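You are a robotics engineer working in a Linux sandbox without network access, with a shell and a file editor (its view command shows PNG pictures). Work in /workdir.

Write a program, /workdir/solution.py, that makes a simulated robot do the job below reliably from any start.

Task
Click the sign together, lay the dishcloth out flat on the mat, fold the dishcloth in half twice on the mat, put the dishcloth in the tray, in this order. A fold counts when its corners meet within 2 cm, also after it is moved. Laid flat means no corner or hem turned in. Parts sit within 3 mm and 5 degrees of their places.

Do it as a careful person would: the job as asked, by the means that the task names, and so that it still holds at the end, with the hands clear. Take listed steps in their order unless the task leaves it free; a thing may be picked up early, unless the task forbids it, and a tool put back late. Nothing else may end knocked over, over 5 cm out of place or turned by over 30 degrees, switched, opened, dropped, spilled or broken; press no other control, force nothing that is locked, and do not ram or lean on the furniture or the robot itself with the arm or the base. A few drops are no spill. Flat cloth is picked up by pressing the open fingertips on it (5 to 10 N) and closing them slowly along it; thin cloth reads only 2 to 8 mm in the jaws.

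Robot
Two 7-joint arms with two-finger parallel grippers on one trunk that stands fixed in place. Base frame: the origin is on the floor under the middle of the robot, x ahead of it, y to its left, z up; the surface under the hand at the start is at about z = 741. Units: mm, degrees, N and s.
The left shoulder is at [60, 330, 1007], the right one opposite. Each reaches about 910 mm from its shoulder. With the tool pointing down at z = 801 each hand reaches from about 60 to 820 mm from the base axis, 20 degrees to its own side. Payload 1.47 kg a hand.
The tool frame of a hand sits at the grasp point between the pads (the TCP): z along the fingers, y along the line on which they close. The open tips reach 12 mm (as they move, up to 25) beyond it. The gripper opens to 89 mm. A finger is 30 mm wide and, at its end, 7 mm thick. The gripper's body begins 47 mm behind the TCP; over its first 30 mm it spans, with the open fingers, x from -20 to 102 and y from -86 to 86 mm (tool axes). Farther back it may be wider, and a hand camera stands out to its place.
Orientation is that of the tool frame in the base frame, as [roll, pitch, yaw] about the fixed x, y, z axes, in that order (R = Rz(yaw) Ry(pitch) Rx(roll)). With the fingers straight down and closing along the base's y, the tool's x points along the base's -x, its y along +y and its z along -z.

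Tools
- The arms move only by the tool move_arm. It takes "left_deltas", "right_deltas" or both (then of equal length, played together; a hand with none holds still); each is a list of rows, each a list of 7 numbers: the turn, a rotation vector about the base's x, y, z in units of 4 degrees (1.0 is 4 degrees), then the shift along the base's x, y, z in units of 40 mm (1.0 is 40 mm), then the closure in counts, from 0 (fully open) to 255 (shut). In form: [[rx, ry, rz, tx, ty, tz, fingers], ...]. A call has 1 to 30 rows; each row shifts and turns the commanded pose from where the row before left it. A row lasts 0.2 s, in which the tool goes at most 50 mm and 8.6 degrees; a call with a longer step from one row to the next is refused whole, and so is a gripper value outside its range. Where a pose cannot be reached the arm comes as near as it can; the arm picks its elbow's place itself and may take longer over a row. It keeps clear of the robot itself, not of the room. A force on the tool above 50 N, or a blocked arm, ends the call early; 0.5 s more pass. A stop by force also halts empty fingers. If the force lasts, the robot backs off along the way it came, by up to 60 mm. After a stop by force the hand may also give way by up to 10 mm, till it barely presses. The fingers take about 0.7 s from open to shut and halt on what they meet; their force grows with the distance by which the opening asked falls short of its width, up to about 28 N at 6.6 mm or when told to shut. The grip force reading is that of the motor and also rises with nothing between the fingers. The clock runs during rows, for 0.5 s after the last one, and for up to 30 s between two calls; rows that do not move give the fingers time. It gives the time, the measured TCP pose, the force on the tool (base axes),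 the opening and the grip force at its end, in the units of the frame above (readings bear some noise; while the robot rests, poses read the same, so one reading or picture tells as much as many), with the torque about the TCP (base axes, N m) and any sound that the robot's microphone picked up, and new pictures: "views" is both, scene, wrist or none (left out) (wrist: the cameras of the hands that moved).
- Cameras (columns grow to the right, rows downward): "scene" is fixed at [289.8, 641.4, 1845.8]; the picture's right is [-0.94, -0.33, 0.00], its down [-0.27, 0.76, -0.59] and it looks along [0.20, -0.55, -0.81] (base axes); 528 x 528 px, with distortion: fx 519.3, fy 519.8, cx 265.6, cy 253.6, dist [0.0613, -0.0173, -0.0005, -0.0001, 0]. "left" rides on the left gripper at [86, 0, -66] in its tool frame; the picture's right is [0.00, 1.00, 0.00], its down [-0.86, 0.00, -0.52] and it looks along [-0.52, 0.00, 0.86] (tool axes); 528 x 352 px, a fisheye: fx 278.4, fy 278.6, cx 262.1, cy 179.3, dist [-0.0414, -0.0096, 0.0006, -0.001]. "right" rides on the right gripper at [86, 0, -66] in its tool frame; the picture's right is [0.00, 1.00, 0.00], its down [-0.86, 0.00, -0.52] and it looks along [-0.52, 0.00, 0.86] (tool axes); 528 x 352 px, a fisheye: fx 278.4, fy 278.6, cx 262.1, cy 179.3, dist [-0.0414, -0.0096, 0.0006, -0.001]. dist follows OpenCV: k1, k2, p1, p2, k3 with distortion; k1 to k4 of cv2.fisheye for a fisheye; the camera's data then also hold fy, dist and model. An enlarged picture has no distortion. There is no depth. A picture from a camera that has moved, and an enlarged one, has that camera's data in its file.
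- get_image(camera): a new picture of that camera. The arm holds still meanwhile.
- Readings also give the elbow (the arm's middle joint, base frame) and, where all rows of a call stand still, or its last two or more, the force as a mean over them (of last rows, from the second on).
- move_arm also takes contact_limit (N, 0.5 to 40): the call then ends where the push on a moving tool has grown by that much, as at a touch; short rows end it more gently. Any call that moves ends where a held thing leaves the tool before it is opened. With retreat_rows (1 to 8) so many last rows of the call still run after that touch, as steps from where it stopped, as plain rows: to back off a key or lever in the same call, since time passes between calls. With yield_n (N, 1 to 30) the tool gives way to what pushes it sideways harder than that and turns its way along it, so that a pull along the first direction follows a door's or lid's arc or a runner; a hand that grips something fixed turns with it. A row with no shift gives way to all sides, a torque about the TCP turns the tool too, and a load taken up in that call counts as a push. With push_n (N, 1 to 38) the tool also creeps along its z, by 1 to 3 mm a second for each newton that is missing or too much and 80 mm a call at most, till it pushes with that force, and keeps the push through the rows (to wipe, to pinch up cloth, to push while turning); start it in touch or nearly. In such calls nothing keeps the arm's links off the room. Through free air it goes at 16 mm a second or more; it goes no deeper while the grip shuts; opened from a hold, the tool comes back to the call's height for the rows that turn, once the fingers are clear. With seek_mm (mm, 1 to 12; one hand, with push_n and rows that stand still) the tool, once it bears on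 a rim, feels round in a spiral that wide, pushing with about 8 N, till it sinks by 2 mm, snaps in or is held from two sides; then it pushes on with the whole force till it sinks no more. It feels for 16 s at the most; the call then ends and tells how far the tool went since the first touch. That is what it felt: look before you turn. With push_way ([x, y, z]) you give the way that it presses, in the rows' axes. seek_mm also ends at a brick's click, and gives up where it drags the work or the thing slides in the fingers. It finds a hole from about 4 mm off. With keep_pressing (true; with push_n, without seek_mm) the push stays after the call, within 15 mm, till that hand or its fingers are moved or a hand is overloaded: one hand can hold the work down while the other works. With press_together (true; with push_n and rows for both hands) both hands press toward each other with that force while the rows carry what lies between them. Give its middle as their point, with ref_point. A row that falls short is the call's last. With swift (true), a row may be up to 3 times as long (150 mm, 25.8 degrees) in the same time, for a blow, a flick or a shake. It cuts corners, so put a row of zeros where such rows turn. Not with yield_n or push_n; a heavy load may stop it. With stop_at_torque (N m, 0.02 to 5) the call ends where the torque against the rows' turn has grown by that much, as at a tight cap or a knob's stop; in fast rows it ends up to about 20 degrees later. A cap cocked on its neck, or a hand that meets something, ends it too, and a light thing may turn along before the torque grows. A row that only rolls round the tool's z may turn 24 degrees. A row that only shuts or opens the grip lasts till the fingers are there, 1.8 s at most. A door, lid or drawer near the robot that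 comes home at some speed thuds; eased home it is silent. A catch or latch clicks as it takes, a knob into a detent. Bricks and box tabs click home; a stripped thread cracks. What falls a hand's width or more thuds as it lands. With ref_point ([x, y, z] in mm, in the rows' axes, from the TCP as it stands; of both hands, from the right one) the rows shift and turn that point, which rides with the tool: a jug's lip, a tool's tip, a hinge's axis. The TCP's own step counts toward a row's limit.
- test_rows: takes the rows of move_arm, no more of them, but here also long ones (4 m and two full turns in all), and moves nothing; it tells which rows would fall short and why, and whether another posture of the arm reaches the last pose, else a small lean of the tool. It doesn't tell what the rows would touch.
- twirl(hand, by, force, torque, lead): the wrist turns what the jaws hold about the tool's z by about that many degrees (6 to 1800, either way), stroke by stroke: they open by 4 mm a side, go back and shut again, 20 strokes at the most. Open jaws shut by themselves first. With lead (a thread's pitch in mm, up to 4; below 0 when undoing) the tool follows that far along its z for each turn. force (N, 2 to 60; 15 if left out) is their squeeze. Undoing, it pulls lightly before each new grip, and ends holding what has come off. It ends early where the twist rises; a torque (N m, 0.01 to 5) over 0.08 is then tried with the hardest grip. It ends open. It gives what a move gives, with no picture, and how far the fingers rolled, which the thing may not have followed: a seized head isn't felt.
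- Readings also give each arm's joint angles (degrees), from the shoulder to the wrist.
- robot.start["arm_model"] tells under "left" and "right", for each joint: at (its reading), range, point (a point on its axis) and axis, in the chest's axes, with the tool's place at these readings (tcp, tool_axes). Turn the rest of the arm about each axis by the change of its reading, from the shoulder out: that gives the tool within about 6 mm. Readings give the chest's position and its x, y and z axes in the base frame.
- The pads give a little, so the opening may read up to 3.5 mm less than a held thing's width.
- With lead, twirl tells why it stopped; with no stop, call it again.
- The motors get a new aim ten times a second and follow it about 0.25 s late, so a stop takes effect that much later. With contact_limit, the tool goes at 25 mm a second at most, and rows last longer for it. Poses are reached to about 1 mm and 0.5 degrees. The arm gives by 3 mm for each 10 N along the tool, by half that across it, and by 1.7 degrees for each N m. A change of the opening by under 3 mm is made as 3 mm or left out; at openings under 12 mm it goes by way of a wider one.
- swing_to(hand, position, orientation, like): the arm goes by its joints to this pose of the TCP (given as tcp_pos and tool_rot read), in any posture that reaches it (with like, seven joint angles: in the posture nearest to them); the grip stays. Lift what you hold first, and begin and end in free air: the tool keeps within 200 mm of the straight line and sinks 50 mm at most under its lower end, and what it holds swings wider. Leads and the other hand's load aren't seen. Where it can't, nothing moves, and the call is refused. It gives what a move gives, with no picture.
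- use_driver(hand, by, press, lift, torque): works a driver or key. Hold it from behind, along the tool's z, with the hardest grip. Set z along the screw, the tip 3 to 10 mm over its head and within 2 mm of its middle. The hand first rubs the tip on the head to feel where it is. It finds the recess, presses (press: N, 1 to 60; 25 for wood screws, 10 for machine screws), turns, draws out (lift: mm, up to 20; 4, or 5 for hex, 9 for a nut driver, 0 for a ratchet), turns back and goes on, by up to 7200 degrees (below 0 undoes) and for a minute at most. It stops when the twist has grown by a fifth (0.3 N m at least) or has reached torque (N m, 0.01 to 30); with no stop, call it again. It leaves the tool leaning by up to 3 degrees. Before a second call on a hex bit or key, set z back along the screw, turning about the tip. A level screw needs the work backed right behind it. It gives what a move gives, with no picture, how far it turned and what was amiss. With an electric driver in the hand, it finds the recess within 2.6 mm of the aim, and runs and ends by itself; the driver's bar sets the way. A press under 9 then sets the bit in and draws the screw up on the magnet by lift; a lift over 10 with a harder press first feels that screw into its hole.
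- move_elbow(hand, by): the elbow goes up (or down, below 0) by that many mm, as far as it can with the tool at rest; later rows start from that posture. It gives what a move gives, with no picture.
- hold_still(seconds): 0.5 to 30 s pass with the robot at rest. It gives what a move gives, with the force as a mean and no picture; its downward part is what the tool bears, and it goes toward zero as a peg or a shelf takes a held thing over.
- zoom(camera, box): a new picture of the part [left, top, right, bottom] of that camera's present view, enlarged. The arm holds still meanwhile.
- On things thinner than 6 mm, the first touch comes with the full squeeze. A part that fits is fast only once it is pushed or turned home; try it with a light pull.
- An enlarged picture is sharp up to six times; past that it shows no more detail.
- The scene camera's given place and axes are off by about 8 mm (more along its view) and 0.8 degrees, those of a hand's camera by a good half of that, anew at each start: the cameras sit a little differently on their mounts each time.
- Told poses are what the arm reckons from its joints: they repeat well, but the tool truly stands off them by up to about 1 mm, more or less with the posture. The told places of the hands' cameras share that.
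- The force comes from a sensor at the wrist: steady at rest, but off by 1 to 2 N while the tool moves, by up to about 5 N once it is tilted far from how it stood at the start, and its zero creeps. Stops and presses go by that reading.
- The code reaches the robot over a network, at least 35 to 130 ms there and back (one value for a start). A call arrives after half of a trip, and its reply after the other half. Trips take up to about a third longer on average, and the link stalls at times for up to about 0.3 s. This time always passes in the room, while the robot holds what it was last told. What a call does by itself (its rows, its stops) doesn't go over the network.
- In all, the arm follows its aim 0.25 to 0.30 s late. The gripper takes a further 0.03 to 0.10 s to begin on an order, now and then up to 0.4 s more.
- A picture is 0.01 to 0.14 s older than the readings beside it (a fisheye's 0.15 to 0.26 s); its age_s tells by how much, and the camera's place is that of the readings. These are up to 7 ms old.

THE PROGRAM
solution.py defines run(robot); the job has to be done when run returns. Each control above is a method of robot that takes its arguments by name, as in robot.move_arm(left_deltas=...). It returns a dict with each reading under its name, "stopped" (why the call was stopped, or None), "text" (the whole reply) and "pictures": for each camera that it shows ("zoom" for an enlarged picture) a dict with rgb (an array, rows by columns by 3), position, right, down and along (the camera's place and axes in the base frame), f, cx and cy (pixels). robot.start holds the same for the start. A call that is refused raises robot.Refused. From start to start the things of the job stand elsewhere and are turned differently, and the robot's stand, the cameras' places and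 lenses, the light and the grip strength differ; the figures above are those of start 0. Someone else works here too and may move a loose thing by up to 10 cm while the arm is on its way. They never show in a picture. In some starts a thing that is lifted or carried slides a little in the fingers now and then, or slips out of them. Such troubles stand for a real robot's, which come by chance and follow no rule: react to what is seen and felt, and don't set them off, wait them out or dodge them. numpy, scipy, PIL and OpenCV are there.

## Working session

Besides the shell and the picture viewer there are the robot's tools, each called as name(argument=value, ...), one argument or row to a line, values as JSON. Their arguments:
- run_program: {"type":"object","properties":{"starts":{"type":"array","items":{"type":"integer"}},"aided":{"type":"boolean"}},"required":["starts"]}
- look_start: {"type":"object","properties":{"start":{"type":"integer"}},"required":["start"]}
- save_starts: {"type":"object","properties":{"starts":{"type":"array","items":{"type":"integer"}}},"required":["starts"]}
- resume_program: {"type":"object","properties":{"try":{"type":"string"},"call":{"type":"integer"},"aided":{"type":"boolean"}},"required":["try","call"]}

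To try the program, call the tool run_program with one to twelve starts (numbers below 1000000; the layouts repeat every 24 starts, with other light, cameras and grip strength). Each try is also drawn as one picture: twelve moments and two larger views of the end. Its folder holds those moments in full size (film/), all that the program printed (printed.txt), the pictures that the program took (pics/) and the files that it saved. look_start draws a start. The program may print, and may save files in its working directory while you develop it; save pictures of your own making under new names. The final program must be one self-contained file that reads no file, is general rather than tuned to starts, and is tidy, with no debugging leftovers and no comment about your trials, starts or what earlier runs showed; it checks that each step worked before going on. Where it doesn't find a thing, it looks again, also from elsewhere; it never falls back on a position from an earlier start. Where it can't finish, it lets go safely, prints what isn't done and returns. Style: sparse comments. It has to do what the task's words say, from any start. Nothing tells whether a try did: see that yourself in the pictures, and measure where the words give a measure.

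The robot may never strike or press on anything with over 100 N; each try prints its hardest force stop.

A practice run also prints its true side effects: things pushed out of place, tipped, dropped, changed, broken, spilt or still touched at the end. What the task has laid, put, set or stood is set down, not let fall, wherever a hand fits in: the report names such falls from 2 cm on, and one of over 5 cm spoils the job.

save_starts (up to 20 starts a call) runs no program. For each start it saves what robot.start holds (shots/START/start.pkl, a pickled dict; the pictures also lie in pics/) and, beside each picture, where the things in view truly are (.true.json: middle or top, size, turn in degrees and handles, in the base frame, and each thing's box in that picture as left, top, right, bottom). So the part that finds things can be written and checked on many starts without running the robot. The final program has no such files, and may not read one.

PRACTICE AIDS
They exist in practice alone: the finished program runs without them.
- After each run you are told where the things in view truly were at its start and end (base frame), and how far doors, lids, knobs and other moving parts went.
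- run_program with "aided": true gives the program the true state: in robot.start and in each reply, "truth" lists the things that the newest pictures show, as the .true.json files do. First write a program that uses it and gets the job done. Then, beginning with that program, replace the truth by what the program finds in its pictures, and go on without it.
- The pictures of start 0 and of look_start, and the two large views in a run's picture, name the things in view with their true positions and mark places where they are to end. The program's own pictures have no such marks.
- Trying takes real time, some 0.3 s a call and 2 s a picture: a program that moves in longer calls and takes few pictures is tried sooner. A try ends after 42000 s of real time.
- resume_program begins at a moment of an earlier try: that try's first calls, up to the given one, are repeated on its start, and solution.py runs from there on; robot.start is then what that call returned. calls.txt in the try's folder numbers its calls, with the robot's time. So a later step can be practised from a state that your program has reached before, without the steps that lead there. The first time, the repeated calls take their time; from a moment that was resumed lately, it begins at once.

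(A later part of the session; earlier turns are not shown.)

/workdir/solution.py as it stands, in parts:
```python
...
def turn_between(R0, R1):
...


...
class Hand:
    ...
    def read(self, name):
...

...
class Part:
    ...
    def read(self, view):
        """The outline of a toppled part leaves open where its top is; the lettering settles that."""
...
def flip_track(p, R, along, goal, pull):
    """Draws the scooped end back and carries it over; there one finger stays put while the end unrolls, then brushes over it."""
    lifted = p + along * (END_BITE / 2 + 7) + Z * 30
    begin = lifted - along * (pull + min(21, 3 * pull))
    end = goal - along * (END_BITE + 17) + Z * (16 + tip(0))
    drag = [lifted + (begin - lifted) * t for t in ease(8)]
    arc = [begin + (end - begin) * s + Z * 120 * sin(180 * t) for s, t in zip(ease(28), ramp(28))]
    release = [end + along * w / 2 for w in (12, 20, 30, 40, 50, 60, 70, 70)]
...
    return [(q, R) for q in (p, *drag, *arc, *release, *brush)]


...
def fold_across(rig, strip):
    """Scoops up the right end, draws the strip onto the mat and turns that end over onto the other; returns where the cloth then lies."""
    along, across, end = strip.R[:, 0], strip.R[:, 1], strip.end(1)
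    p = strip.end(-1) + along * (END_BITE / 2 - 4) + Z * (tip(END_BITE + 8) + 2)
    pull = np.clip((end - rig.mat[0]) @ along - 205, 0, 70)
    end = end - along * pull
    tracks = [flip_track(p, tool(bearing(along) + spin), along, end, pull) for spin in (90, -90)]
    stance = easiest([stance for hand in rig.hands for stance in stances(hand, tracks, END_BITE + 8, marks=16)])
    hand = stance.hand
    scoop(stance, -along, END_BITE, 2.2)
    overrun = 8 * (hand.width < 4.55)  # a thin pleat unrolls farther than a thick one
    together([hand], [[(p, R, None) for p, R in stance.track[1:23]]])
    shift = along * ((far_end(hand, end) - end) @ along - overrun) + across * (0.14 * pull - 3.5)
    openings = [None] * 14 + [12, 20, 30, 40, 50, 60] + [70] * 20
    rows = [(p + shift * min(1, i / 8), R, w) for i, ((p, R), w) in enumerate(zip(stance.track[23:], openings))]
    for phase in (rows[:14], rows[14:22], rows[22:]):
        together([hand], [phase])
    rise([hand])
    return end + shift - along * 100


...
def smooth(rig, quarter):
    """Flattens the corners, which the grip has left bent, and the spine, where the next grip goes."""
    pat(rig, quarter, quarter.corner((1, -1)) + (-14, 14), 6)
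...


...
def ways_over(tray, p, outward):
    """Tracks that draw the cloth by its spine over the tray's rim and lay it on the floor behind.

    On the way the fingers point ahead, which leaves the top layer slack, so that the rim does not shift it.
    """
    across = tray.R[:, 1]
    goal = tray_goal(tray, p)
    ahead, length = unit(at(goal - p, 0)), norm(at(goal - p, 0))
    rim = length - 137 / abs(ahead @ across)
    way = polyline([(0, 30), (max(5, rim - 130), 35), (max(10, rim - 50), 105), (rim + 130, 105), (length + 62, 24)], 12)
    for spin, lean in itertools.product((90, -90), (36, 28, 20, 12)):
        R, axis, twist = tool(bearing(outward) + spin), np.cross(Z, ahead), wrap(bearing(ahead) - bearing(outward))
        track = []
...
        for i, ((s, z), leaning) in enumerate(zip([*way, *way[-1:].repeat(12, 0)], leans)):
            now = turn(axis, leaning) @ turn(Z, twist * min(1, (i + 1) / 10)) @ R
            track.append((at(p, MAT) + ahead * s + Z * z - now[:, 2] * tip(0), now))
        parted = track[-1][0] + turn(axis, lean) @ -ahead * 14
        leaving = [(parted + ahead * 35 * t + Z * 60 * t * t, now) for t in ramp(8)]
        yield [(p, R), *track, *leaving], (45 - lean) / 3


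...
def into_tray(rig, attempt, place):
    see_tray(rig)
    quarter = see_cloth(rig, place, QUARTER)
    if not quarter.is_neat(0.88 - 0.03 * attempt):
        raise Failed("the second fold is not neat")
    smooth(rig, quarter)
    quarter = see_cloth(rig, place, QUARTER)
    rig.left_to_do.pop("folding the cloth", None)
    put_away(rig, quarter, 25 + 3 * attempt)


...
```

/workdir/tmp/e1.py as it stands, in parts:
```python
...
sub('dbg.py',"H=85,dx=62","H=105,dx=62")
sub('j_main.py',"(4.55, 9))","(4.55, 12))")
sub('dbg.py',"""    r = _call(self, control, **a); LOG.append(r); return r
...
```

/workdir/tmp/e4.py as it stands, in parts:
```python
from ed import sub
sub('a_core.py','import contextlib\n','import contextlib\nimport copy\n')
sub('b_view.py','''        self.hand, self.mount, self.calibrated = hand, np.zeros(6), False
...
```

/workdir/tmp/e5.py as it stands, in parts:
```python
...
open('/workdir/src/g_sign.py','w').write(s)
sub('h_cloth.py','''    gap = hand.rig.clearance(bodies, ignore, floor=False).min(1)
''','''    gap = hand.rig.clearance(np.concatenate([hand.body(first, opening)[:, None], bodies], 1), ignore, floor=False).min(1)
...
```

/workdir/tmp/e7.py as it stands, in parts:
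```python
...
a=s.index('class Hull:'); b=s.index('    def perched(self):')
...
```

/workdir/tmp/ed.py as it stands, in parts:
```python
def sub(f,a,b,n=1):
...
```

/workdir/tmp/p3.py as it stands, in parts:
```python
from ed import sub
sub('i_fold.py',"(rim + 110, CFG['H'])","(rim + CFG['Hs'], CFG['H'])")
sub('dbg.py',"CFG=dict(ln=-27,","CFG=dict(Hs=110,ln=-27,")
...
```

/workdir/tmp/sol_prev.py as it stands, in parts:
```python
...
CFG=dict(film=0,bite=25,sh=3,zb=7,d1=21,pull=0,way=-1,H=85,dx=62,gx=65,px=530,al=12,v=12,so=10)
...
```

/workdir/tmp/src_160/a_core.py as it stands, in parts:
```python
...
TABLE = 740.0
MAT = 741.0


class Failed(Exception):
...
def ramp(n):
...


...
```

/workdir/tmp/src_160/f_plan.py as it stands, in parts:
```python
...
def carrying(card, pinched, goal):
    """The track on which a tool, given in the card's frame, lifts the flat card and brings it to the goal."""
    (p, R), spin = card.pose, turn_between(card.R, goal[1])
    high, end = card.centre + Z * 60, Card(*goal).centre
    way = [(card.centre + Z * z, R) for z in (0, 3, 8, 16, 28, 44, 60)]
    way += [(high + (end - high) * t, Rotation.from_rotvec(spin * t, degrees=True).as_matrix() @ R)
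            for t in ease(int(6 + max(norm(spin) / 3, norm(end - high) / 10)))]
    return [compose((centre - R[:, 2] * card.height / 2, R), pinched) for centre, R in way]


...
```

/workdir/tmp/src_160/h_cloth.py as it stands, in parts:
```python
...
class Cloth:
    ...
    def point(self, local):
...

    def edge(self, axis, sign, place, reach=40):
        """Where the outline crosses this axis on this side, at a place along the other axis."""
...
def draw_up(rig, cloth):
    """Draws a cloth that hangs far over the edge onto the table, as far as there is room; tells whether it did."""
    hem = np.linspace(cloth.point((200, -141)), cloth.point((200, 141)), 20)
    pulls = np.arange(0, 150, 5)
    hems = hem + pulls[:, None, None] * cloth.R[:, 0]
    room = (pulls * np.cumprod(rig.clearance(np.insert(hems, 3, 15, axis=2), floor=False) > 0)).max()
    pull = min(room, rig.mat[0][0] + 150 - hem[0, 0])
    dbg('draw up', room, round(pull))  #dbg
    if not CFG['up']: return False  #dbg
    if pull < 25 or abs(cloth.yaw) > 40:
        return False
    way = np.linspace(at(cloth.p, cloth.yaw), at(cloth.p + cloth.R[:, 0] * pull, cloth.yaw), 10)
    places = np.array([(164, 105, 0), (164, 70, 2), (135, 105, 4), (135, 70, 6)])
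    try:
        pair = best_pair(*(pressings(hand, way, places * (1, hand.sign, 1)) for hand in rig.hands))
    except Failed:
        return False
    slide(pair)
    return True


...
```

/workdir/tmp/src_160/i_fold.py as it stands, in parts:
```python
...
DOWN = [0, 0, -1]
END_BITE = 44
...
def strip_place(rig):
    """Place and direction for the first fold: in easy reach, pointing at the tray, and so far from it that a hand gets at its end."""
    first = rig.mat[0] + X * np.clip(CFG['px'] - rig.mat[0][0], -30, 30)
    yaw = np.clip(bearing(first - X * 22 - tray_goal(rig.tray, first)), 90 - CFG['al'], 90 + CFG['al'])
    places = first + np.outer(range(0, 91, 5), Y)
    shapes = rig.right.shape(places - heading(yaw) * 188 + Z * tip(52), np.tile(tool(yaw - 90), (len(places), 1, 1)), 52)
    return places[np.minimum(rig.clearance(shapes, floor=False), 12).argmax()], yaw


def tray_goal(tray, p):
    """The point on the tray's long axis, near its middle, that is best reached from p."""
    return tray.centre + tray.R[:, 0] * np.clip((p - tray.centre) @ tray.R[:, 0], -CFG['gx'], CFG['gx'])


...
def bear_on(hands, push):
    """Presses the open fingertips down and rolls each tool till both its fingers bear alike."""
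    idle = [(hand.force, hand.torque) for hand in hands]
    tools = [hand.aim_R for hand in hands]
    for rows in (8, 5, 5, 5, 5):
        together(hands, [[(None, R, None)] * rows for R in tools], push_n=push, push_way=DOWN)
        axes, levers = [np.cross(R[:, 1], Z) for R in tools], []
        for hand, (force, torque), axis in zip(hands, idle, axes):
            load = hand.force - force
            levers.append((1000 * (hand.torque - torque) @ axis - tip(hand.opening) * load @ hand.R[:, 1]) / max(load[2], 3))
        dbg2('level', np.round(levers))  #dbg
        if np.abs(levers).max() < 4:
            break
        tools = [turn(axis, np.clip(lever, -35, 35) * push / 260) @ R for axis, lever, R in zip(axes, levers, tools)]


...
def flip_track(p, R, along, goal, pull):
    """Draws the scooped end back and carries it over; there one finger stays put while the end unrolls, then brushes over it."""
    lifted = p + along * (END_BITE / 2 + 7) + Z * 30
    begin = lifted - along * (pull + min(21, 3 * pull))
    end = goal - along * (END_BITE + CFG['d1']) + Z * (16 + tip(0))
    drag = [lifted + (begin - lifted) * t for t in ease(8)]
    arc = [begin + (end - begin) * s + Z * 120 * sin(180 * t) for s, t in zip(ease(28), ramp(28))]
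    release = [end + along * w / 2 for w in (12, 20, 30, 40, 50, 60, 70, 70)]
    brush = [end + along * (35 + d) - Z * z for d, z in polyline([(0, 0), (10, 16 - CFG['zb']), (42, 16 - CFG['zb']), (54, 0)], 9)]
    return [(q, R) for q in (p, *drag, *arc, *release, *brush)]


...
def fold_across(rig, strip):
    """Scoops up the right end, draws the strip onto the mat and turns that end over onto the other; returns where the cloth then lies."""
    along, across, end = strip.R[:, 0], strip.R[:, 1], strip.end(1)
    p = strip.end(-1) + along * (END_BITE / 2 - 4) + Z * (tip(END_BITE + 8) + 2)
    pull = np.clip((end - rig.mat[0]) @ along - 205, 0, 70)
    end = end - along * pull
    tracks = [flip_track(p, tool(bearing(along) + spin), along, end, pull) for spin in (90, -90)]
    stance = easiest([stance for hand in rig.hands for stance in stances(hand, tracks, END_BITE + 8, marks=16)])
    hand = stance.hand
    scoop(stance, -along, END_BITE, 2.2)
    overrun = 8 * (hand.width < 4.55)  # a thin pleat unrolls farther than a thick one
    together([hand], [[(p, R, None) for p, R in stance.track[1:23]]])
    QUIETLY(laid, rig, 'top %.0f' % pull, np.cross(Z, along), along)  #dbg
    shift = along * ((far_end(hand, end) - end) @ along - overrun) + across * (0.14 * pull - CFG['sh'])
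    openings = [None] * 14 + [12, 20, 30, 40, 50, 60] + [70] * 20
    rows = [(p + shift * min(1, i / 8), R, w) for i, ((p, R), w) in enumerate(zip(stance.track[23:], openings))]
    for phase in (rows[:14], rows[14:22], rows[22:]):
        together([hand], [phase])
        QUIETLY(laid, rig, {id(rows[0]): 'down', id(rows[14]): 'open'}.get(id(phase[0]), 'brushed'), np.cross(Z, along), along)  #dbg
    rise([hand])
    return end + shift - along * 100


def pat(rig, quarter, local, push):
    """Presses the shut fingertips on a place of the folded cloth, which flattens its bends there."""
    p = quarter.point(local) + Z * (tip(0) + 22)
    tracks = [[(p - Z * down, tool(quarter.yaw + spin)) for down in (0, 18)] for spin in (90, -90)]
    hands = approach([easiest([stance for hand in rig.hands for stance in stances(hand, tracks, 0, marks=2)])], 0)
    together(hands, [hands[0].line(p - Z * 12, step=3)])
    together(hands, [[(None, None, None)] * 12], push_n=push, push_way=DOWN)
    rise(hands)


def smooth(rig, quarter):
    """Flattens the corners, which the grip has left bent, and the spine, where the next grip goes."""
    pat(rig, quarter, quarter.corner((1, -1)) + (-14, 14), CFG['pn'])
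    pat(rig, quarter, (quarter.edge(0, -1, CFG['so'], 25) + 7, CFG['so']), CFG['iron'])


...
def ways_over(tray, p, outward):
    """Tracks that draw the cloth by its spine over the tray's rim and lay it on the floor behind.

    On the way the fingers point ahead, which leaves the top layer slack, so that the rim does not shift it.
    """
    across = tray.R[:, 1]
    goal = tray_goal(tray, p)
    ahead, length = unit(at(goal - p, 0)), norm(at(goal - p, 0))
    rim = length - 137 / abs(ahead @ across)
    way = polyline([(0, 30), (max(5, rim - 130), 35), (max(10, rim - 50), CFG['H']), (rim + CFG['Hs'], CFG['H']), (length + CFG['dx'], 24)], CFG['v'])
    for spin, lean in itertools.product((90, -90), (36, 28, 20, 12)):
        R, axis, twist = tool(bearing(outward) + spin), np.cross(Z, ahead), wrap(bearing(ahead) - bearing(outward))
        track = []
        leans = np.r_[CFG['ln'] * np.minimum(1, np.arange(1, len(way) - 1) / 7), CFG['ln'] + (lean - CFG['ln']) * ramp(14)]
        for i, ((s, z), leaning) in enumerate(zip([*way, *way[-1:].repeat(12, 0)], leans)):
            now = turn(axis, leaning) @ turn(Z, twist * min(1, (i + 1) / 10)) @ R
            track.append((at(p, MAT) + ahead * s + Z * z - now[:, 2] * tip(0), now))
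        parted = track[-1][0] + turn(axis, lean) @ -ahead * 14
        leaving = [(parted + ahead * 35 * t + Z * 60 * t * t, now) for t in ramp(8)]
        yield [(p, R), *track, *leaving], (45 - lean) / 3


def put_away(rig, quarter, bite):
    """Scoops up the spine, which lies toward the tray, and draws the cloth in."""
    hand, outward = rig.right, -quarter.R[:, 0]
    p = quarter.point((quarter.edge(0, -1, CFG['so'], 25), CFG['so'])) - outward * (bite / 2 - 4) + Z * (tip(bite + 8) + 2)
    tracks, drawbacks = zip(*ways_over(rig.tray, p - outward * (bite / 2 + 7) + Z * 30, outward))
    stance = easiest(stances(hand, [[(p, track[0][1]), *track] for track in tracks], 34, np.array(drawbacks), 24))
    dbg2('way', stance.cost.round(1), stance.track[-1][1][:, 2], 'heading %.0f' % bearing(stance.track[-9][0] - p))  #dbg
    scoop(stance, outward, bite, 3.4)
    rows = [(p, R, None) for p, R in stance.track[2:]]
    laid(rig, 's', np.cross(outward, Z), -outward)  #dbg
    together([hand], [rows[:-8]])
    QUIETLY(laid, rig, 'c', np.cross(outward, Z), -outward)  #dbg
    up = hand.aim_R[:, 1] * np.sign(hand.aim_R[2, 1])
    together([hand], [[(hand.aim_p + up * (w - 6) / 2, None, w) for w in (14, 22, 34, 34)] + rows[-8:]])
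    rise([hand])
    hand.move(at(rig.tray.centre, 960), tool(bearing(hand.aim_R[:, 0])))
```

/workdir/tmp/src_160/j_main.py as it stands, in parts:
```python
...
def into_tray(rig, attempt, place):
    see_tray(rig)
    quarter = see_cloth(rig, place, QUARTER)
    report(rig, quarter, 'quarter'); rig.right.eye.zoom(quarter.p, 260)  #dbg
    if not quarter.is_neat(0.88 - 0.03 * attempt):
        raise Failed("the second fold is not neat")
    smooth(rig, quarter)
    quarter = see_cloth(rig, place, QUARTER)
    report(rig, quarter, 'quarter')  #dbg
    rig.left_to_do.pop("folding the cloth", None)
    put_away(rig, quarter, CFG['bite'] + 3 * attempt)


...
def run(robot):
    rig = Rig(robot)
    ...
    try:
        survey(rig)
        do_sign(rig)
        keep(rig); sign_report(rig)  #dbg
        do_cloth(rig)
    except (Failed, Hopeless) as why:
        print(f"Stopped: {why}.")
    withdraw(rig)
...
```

```bash
cd /workdir && sed -n 1930,2290p solution.py
```

```text
                    continue
            else:
                part = locate(rig, kind)
                if dropped_in(rig, kind, host, seat):
                    return
                pose = fetch(rig, part, compose(host.pose, seat))
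                if not pose:
                    continue
                hand, seat = part.holder, (seat[0], host.R.T @ pose[1])
            click_in(hand, foot, host, seat)
        except Failed as why:
            print(f"Trying again: {why}.")
            troubles += 1
            back_off(rig)
    raise Hopeless(f"the {kind.__name__.lower()} could not be fitted")


def put_aside(hand):
    """Sets the held part down on the mat in the way that suits the arm best."""
    part = hand.held
    rests = part.rests(free_spot(hand.rig)) or Part.rests(part, free_spot(hand.rig))
    rests += [(p, R @ turn(Z, spin)) for p, R in rests for spin in part.spins if type(part) is Post]
    rests, lifts = zip(*[((p + Z * lift, R), lift) for p, R in rests for lift in (0, 5, 10)])
    hold = (-part.local[1].T @ part.local[0], part.local[1].T)
    hand.held = None
    cost = effort(hand, [Grip(hold, hold, hand.squeezed, True, 0)], rests, part)[0] + np.multiply(lifts, 5)
    hand.held = part
    if not np.isfinite(cost.min()):
        raise Failed(f"the {part.name} cannot be set down")
    hand.other.park()
    set_down(hand, rests[cost.argmin()])


def build_sign(rig):
    for kind, host, place in SEATS:
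        mount(rig, kind, next(part for part in rig.all(host) if host is Foot or part.host), place)


# ---------------------------------------------------------------- seeing the cloth

OPEN, HALF, QUARTER = (400, 282), (400, 141), (200, 141)
CORNERS = np.array([(-1, -1), (1, -1), (1, 1), (-1, 1)])


class Cloth:
    """The cloth's outline as a rectangle of the given size; x runs along it, to the left or away from the robot."""

    def __init__(self, chart, size):
        fabric, ground = chart.layer("cloth", MAT + 1), sum(chart.layer(shade, MAT + 1) for shade in ("mat", "table", "tray"))
        ground = np.minimum(ground, 1)
        mask = largest(grown(grown(grown(fabric > 0.5, 3), -8), 5))
        self.size, self.spots = np.array(size, float), np.c_[chart.grid[mask], np.full(mask.sum(), MAT)]
        self.match, self.p, self.yaw = chart.slab(np.float32(mask) - ground, size, range(-44, 136, 4))
        fall = np.dstack(np.gradient(cv2.GaussianBlur(np.float32(mask), (0, 0), 1.5)))
        rim = mask & ~grown(mask, -CELL) & grown(ground > 0.5, 8)
        self.rim = (chart.grid[rim] - unit(fall[rim] + 1e-9) * CELL / 2 - self.p[:2]) @ self.R[:2, :2]
        self.corners = np.array([self.point(self.corner(signs)) for signs in CORNERS])

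    R = property(lambda self: turn(Z, self.yaw))
    area = property(lambda self: len(self.spots) * CELL ** 2)
    widths = property(lambda self: norm(self.corners[[0, 1]] - self.corners[[3, 2]]))

    @property
    def warp(self):
        """How far the worst corner lies from that of a true rectangle."""
        ideal, seen = (CORNERS * self.size / 2) @ (1, 1j), (self.corners - self.corners.mean(0)) @ (1, 1j, 0)
        return np.abs(seen - ideal * np.exp(1j * np.angle(np.vdot(ideal, seen)))).max()

    def is_neat(self, match=0.88):
        return self.match > match and 0.9 < self.area / self.size.prod() < 1.15

    def point(self, local):
        return at(self.p + self.R[:, :2] @ local, MAT)

    def edge(self, axis, sign, place, reach=40):
        """Where the outline crosses this axis on this side, at a place along the other axis."""
        across, along = self.rim[:, axis], self.rim[:, 1 - axis]
        near = ((np.abs(across - sign * self.size[axis] / 2) < 25) & (np.abs(along - place) < reach)
                & (np.abs(along) < self.size[1 - axis] / 2 - 14))
        if near.sum() < 8:
            return sign * self.size[axis] / 2
        return least_squares(lambda v: v[0] + v[1] * (along[near] - place) - across[near],
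                             (np.median(across[near]), 0), loss="soft_l1").x[0]

    def end(self, sign):
        """The middle of one end of the folded cloth, reckoned from the crease."""
        across = self.edge(1, 1, sign * (self.size[0] / 2 - 35)) - 70
        return self.point((self.edge(0, sign, across, 25), across))

    def corner(self, signs):
        return np.array([self.edge(axis, signs[axis], signs[1 - axis] * self.size[1 - axis] / 2, 90) for axis in (0, 1)])

    def trace_corners(self, yaw):
        """Takes the outline's own tips for those corners that a rectangle at about this angle misses."""
        tips = self.spots[(self.spots @ turn(Z, yaw)[:, :2] @ CORNERS.T).argmax(0)]
        self.corners = np.where(norm(self.corners - tips)[:, None] < 16, self.corners, tips)

    def twist(self, i, yaw):
        """How far a corner points away from where it would in a flat cloth at this angle; nothing if that is little."""
        around = self.spots[norm(self.spots - self.corners[i]) < 90]
        twist = wrap(bearing(self.corners[i] - around.mean(0)) - bearing(CORNERS[i]) - yaw)
        return twist * (abs(twist) > 12)


def look_down(hand, place):
    """A list with a wide picture of this place from above; it is empty if the hand cannot get there."""
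    spots = hand.eye.vantages(place, (0, hand.outward(place)), (31, 40, 50), (400,), 12)
    hand.grip(89)
    for spot in sorted(spots, key=lambda spot: spot[3] + 10 * spot[1][2, 2] + 4 * abs(spot[1][1, 0]))[:2]:
        with contextlib.suppress(Failed):
            hand.go(*spot[:3])
            return [hand.eye.wide()]
    return []


def bare_chart(rig, views, rightmost=-np.inf):
    if not views:
        raise Failed("no camera can be brought over the cloth")
    chart = Chart(views, np.maximum(rig.low - 12, (-np.inf, rightmost)), rig.high)
    mask_known(rig, chart)
    return chart


def see_cloth(rig, centre, size):
    """Measures the cloth in a picture by each hand."""
    views = []
    for hand in rig.hands:
        hand.other.park()
        views += look_down(hand, centre + Y * hand.sign * size[0] / 5)
    return Cloth(bare_chart(rig, views), size)


# ---------------------------------------------------------------- laying the cloth out

Stance = collections.namedtuple("Stance", "cost hand track posture bodies")


def lead(R):
    """The way back from a touch: straight up, or along the tool if that leans far."""
    return np.where(R[..., 2:, 2] < -0.9, Z, -R[..., 2])


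def stances(hand, tracks, opening, drawbacks=0, marks=7, ignore=(), least=4):
    """Those tracks of poses that the arm can follow, the easiest first."""
    marks = np.linspace(0, len(tracks[0]) - 1, marks).astype(int)
    p, R = (np.array([[track[i][k] for track in tracks] for i in marks]) for k in (0, 1))
    first, worst = hand.chain.postures(p[0] + lead(R[0]) * 60, R[0])
    q, bodies = first, []
    for pose in zip(p, R):
        q, strain = hand.chain.solve(*pose, q, relax=6)
        worst = np.maximum(worst, strain)
        bodies.append(hand.body(q, opening))
    bodies = np.stack(bodies, 1)
    gap = hand.rig.clearance(np.concatenate([hand.body(first, opening)[:, None], bodies], 1), ignore, floor=False).min(1)
    cost = worst + np.maximum(0, 25 - gap) / 3 + drawbacks
    return [Stance(cost[i], hand, tracks[i], first[i], bodies[i]) for i in cost.argsort() if worst[i] < 15 and gap[i] > least]


def easiest(choices):
    if not choices:
        raise Failed("the hand cannot reach the cloth")
    return min(choices, key=lambda stance: stance.cost)


def best_pair(lefts, rights, apart=45):
    """The easiest two stances in which the arms keep apart."""
    for pair in sorted(itertools.product(lefts, rights), key=lambda pair: pair[0].cost + pair[1].cost)[:1500]:
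        a, b = (stance.bodies[:, stance.bodies[0, :, 3] > 10] for stance in pair)
        if (norm(a[:, :, None, :3] - b[:, None, :, :3]) - a[:, :, None, 3] - b[:, None, :, 3]).min() > apart:
            return pair
    raise Failed("the hands cannot reach the cloth")


def together(hands, tracks, **options):
    """Plays the tracks to their ends; cloth that merely brushes past open fingers is no reason to stop."""
    rig = hands[0].rig
    while tracks[0]:
        stopped = rig.play(dict(zip(hands, tracks)), **options)
        if stopped and ("left the tool" not in stopped or all(track[0][2] is None and hand.opening == 0
                                                              for hand, track in zip(hands, tracks))):
            raise Failed(stopped)
        tracks = [track[max(1, rig.rows_played - 2 * bool(stopped)):] for track in tracks]


def approach(chosen, opening):
    """Brings the hands to just above the beginnings of their tracks."""
    hands = [stance.hand for stance in chosen]
    order = sorted(chosen, key=lambda stance: stance.hand.sign * stance.track[0][0][1])
    order[0].hand.other.park()
    for stance in order:
        p, R = stance.track[0]
        stance.hand.grip(opening)
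        stance.hand.go(p + lead(R) * 60, R, stance.posture)
    together(hands, [[(stance.track[0][0] + lead(stance.track[0][1]) * back, None, None) for back in (40, 22, 10, 5, 5)] for stance in chosen])
    return hands


def rise(hands, way=Z):
    together(hands, [[(hand.aim_p + way * back, None, None) for back in (8, 20, 40, 65, 90)] for hand in hands])


def pressings(hand, way, places):
    """Stances for pressing on one of these places of the cloth (along, across, drawback) as it goes its way."""
    tracks, drawbacks = [], []
    for (along, across, drawback), spin, tilt in itertools.product(places, range(0, 360, 45), (0, 22)):
        tips = [at(pose, MAT) + turn(Z, pose[2]) @ (along, across, 0) for pose in way]
        tools = [tool(pose[2] + spin, tilt) for pose in way]
        if min(p[0] for p in tips) > hand.rig.low[0] + 36:
            tracks.append([(p - R[:, 2] * tip(45) + Z * 15 * sin(tilt), R) for p, R in zip(tips, tools)])
            drawbacks.append(drawback + tilt / 3)
    return stances(hand, tracks, 45, np.array(drawbacks)) if tracks else []


def slide(chosen, opening=45):
    """Draws what lies under the fingertips along."""
    hands = approach(chosen, opening)
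    press = dict(push_n=6, push_way=[0, 0, -1])
    together(hands, [[(None, None, None)] * 5 for _ in hands], **press)
    together(hands, [[(at(p, stance.hand.aim_p[2]), R, None) for p, R in stance.track] for stance in chosen], **press)
    rise(hands, lead(hands[0].aim_R))


def uncover(rig):
    """Draws the cloth back from the parts, as far as it can hang over the table's edge without sliding off."""
    if rig.uncovered:
        return
    cloth = see_cloth(rig, rig.mat[0] + Y * 350, OPEN)
    far = (cloth.corners[1] + cloth.corners[2]) / 2
    pull = min(85, far[0] - rig.low[0] - 250)
    if pull > 20 and abs(cloth.yaw) < 40:
        way = np.linspace(at(cloth.p, cloth.yaw), at(cloth.p - X * pull, cloth.yaw), 8)
        choices = []
        for hand in rig.hands:
            sides = hand.sign * np.array([105, 75, 45])
            alongs = (rig.low[0] + 42 + pull - cloth.p[0] + sides * sin(cloth.yaw)) / cos(cloth.yaw)
            choices.append(pressings(hand, way, list(zip(alongs, sides, (0, 2, 5)))))
        slide(best_pair(*choices))
    rig.uncovered = True
    for part in rig.parts:
        part.confirmed &= norm(part.p - far) > 220


def draw_up(rig, cloth):
    """Draws a cloth that hangs far over the edge onto the table, as far as there is room; tells whether it did."""
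    hem = np.linspace(cloth.point((200, -141)), cloth.point((200, 141)), 20)
    pulls = np.arange(0, 150, 5)
    hems = hem + pulls[:, None, None] * cloth.R[:, 0]
    room = (pulls * np.cumprod(rig.clearance(np.insert(hems, 3, 15, axis=2), floor=False) > 0)).max()
    pull = min(room, rig.mat[0][0] + 150 - hem[0, 0])
    if pull < 25 or abs(cloth.yaw) > 40:
        return False
    way = np.linspace(at(cloth.p, cloth.yaw), at(cloth.p + cloth.R[:, 0] * pull, cloth.yaw), 10)
    places = np.array([(164, 105, 0), (164, 70, 2), (135, 105, 4), (135, 70, 6)])
    try:
        pair = best_pair(*(pressings(hand, way, places * (1, hand.sign, 1)) for hand in rig.hands))
    except Failed:
        return False
    slide(pair)
    return True


def way_round(cloth, centre, yaw):
    """Poses (x, y, yaw) that swing the cloth round its far corner, which first draws back from what stands behind."""
    corner = np.array([200, -141, 0])
    start, end = cloth.p + cloth.R @ corner, centre + turn(Z, yaw) @ corner
    way = []
    for t in np.linspace(0, 1, 2 + int((7 * abs(yaw - cloth.yaw) + norm(end - start)) / 18)):
        shares = (min(1, 2.5 * t), t * t, 0) if start[0] > end[0] else (min(1, 2.5 * t), t, 0)
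        now = cloth.yaw + (yaw - cloth.yaw) * t
        way.append(at(start + (end - start) * shares - turn(Z, now) @ corner, now))
    return way


def swing_round(rig, cloth, centre, yaw):
    way = way_round(cloth, centre, yaw)
    pair = best_pair(pressings(rig.left, way, [(160, -105, 0), (125, -105, 3), (160, -60, 3), (165, -10, 6)]),
                     pressings(rig.right, way, [(along, -105, along / 15 + 11) for along in range(-135, 70, 20)]))
    slide(pair)


def draw_corners(rig, cloth, pairs, shifts, yaw):
    """Shifts two corners at once, each under one hand; the first pair that the hands can reach is taken."""
    ways = []
    for i, (corner, shift) in enumerate(zip(cloth.corners, shifts)):
        now = yaw + cloth.twist(i, yaw)
        begin, end = corner - turn(Z, now)[:, :2] @ CORNERS[i] * 36, corner + turn(Z, yaw)[:, :2] @ (shift - CORNERS[i] * 36)
        ways.append(np.linspace(at(begin, now), at(end, yaw), max(8, int(norm(shifts).max() / 12))))
    for pair in pairs:
        with contextlib.suppress(Failed):
            chosen = best_pair(*(pressings(hand, ways[i], [(0, 0, 0)]) for hand, i in zip(rig.hands, pair)))
            break
    else:
        raise Failed("the hands cannot reach the cloth's corners")
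    slide(chosen)


def square_up(rig, cloth, centre, yaw):
    """Draws the two corners of one long edge to their places, which pulls the rest straight."""
    misses = CORNERS * OPEN / 2 - ((cloth.corners - centre) @ turn(Z, yaw))[:, :2]
    pairs = sorted(((1, 0), (2, 3)), key=lambda pair: -sum(norm(misses[i]) + misses[i, 1] * CORNERS[i, 1] for i in pair))
    draw_corners(rig, cloth, pairs, misses + CORNERS * (2, 0), yaw)


def widen(rig, cloth, yaw):
    """Pulls the narrower end taut, which draws a pleat out."""
    pairs = ((0, 3), (3, 0)) if cloth.widths[0] < cloth.widths[1] else ((1, 2), (2, 1))
    draw_corners(rig, cloth, pairs, CORNERS * (0, (OPEN[1] - cloth.widths.min()) / 2 + 10), yaw)


def lay_out(rig, place):
    centre, yaw = rig.mat
    hem = centre + np.linspace((-141, -200, 10), (141, -200, 10), 9)
    goal = centre + Y * np.clip(35 - rig.tray.distance(hem).min(), 0, 14)
    cloth = see_cloth(rig, place, OPEN)
    if draw_up(rig, cloth):
        cloth = see_cloth(rig, place, OPEN)
    for step, warp in enumerate((6, 6, 6, 6, 7, 7, 8, 10, 12, 14)):
        if norm(cloth.spots.mean(0) - goal) > 150 or cloth.is_neat() and abs(cloth.yaw - yaw - 90) > 20:
            swing_round(rig, cloth, goal, yaw + 90)
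        else:
            cloth.trace_corners(yaw + 90)
            if (np.abs((cloth.corners - centre) @ turn(Z, yaw))[:, :2] < (160, 226)).all() and cloth.warp < warp:
                return cloth
            if step % 2 == 0 and cloth.widths.min() < 270 and cloth.warp < 30:
                widen(rig, cloth, yaw + 90)
            else:
                square_up(rig, cloth, goal, yaw + 90)
        cloth = see_cloth(rig, centre, OPEN)
    raise Hopeless("the cloth could not be laid out on the mat")


# ---------------------------------------------------------------- folding

DOWN = [0, 0, -1]
END_BITE = 44


def ease(n):
    return (1 - cos(180 * ramp(n))) / 2


def strip_place(rig):
    """Place and direction for the first fold: in easy reach, pointing at the tray, and so far from it that a hand gets at its end."""
    first = rig.mat[0] + X * np.clip(530 - rig.mat[0][0], -30, 30)
    yaw = np.clip(bearing(first - X * 22 - tray_goal(rig.tray, first)), 90 - 12, 90 + 12)
    places = first + np.outer(range(0, 91, 5), Y)
    shapes = rig.right.shape(places - heading(yaw) * 188 + Z * tip(52), np.tile(tool(yaw - 90), (len(places), 1, 1)), 52)
    return places[np.minimum(rig.clearance(shapes, floor=False), 12).argmax()], yaw


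def tray_goal(tray, p):
    """The point on the tray's long axis, near its middle, that is best reached from p."""
    return tray.centre + tray.R[:, 0] * np.clip((p - tray.centre) @ tray.R[:, 0], -65, 65)


def fold_track(p, R, middle, goal, way, twist, hang=151):
    """Lifts the cloth till it hangs and lays it down, dragging the hem at first so that it trails."""
    lay = polyline([(-hang - 30, hang), (-hang - 15, hang - 20), (60 - hang, hang - 50), (-3, 11), (-2, 10)], 16)
    top = goal - way * (hang + 30)
    centres = ([(middle + Z * hang * t, 0) for t in (0, *ramp(12))]
               + [(middle + (top - middle) * t + Z * hang, t) for t in (*ease(14), 1, 1, 1)]
```

```bash
cd /workdir/tmp && cat > bake.py <<'P'
from ed import sub
f='i_fold.py'
sub(f,"np.clip(CFG['px'] - rig","np.clip(530 - rig")
sub(f,"90 - CFG['al'], 90 + CFG['al'])","78, 102)")
sub(f,"-CFG['gx'], CFG['gx'])","-65, 65)")
sub(f,"(END_BITE + CFG['d1'])","(END_BITE + 17)")
sub(f,"(10, 16 - CFG['zb']), (42, 16 - CFG['zb'])","(10, 9), (42, 9)")
sub(f,"0.14 * pull - CFG['sh']","0.14 * pull - 3.5")
sub(f,"(-14, 14), CFG['pn'])","(-14, 14), 6)")
sub(f,"(quarter.edge(0, -1, CFG['so'], 25) + 7, CFG['so']), CFG['iron'])","spine(quarter) + (7, 0), 8)")
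sub(f,"def pat(rig","def spine(quarter):\n    \"\"\"The middle of the second crease, in the cloth's frame.\"\"\"\n    return np.array([quarter.edge(0, -1, -3, 25), -3])\n\n\ndef pat(rig")
sub(f,"(max(10, rim - 50), CFG['H']), (rim + CFG['Hs'], CFG['H']), (length + CFG['dx'], 24)], CFG['v'])","(max(10, rim - 50), 105), (rim + 130, 105), (length + 62, 24)], 12)")
sub(f,"np.r_[CFG['ln'] * np.minimum(1, np.arange(1, len(way) - 1) / 7), CFG['ln'] + (lean - CFG['ln']) * ramp(14)]","np.r_[-22 * np.minimum(1, np.arange(1, len(way) - 1) / 7), (lean + 22) * ramp(14) - 22]")
sub(f,"quarter.point((quarter.edge(0, -1, CFG['so'], 25), CFG['so']))","quarter.point(spine(quarter))")
sub(f,"DOWN = [0, 0, -1]\n","")
sub('a_core.py',"MAT = 741.0\n","MAT = 741.0\nDOWN = [0, 0, -1]\n")
sub('h_cloth.py',"push_way=[0, 0, -1]","push_way=DOWN")
sub('h_cloth.py',"    if not CFG['up']: return False  #dbg\n","")
sub('j_main.py',"CFG['bite'] + 3 * attempt","25 + 3 * attempt")
sub('j_main.py',"    except (Failed, Hopeless) as why:\n        print(f\"Stopped","    except Exception as why:\n        print(f\"Stopped")
P
cp ../solution.py final_pre.py; python3 bake.py; cd ..; head -c 200 src/b_view.py | cat -A | head -3; for f in src/[b-j]_*.py; do echo $f $(head -3 $f | cat -A | cut -c1-30 | tr '\n' '|'); done; grep -n CFG src/[a-z]_*.py
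```

```text
# ---------------------------------------------------------------- cameras$
$
class View:$
src/b_view.py # ----------------------------|$|class View:$|
src/c_fit.py # ----------------------------|$|def block(x, y, z):$|
src/d_parts.py $|$|# ----------------------------|
src/e_chart.py $|$|# ----------------------------|
src/f_plan.py $|$|# ----------------------------|
src/g_sign.py $|$|# ----------------------------|
src/h_cloth.py $|$|# ----------------------------|
src/i_fold.py $|$|# ----------------------------|
src/j_main.py $|$|# ----------------------------|
```

```bash
cd /workdir && for f in src/b_view.py src/c_fit.py; do printf '\n\n' | cat - $f > tmp/x && mv tmp/x $f; done; ./fin.sh; diff tmp/final_pre.py solution.py; python3 - <<'P'
import ast,re,collections
s=open('/workdir/solution.py').read(); t=ast.parse(s)
words=collections.Counter(re.findall(r"[A-Za-z_]\w*",s))
for n in ast.walk(t):
    if isinstance(n,(ast.FunctionDef,ast.ClassDef)) and words[n.name]<2 and not n.name.startswith('__'): print('unused def',n.name)
# unused locals / attributes
for f in ast.walk(t):
    if isinstance(f,ast.FunctionDef):
        st={n.id for n in ast.walk(f) if isinstance(n,ast.Name) and isinstance(n.ctx,ast.Store)}|{a.arg for a in f.args.args}
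        ld={n.id for n in ast.walk(f) if isinstance(n,ast.Name) and isinstance(n.ctx,ast.Load)}
        u=st-ld-{'_','self'}
        if u: print('unused local',f.name,u)
sa={n.attr for n in ast.walk(t) if isinstance(n,ast.Attribute) and isinstance(n.ctx,ast.Store)}
la={n.attr for n in ast.walk(t) if isinstance(n,ast.Attribute) and isinstance(n.ctx,ast.Load)}
print('attrs',sa-la)
for n in t.body:
    if isinstance(n,ast.Assign):
        for x in ast.walk(n.targets[0]):
            if isinstance(x,ast.Name) and words[x.id]<2: print('unused const',x.id)
    if isinstance(n,ast.ClassDef):
        for m in n.body:
            if isinstance(m,ast.Assign):
                for x in ast.walk(m.targets[0]):
                    if isinstance(x,ast.Name) and words[x.id]<2: print('unused member',n.name,x.id)
# undefined names
import builtins
g=set(dir(builtins))|{n.name for n in ast.walk(t) if isinstance(n,(ast.FunctionDef,ast.ClassDef))}|{n.id for n in ast.walk(t) if isinstance(n,ast.Name) and isinstance(n.ctx,ast.Store)}|{n.arg for n in ast.walk(t) if isinstance(n,ast.arg)}|{a.asname or a.name for n in ast.walk(t) if isinstance(n,(ast.Import,ast.ImportFrom)) for a in n.names}|{n.name for n in ast.walk(t) if isinstance(n,ast.ExceptHandler)}
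print('undefined',{n.id for n in ast.walk(t) if isinstance(n,ast.Name)}-g)
print(max(map(len,s.splitlines())), [w for w in ('open(','truth','pickle') if w in s])
P
```

```text
16a17
> DOWN = [0, 0, -1]
416a418,419
> 
> 
505a509,510
> 
> 
2146c2151
<     press = dict(push_n=6, push_way=[0, 0, -1])
---
>     press = dict(push_n=6, push_way=DOWN)
2263d2267
< DOWN = [0, 0, -1]
2274c2278
<     yaw = np.clip(bearing(first - X * 22 - tray_goal(rig.tray, first)), 90 - 12, 90 + 12)
---
>     yaw = np.clip(bearing(first - X * 22 - tray_goal(rig.tray, first)), 78, 102)
2371c2375
<     brush = [end + along * (35 + d) - Z * z for d, z in polyline([(0, 0), (10, 16 - 7), (42, 16 - 7), (54, 0)], 9)]
---
>     brush = [end + along * (35 + d) - Z * z for d, z in polyline([(0, 0), (10, 9), (42, 9), (54, 0)], 9)]
2401a2406,2410
> def spine(quarter):
>     """The middle of the second crease, in the cloth's frame."""
>     return np.array([quarter.edge(0, -1, -3, 25), -3])
> 
> 
2415c2424
<     pat(rig, quarter, (quarter.edge(0, -1, -3, 25) + 7, -3), 8)
---
>     pat(rig, quarter, spine(quarter) + (7, 0), 8)
2445c2454
<         leans = np.r_[-22 * np.minimum(1, np.arange(1, len(way) - 1) / 7), -22 + (lean - -22) * ramp(14)]
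---
>         leans = np.r_[-22 * np.minimum(1, np.arange(1, len(way) - 1) / 7), (lean + 22) * ramp(14) - 22]
2457c2466
<     p = quarter.point((quarter.edge(0, -1, -3, 25), -3)) - outward * (bite / 2 - 4) + Z * (tip(bite + 8) + 2)
---
>     p = quarter.point(spine(quarter)) - outward * (bite / 2 - 4) + Z * (tip(bite + 8) + 2)
2548c2557
<     except (Failed, Hopeless) as why:
---
>     except Exception as why:
unused def run
unused local mask_known {'free'}
unused local carrying {'p'}
unused local check_tray {'attempt'}
unused local rests {'spot'}
attrs set()
undefined set()
160 []
```

```bash
cd /workdir/tmp && python3 - <<'P'
from ed import sub
sub('f_plan.py',"(p, R), spin = card.pose, turn_between(card.R, goal[1])","R, spin = card.R, turn_between(card.R, goal[1])")
P
cd .. && ./fin.sh; python3 -c "import ast;ast.parse(open('solution.py').read())" && cp solution.py tmp/final_161.py && cp -r src tmp/src_161; md5sum solution.py
```

```text
8e7509d77546702ed266865db3c83eaf  solution.py
```

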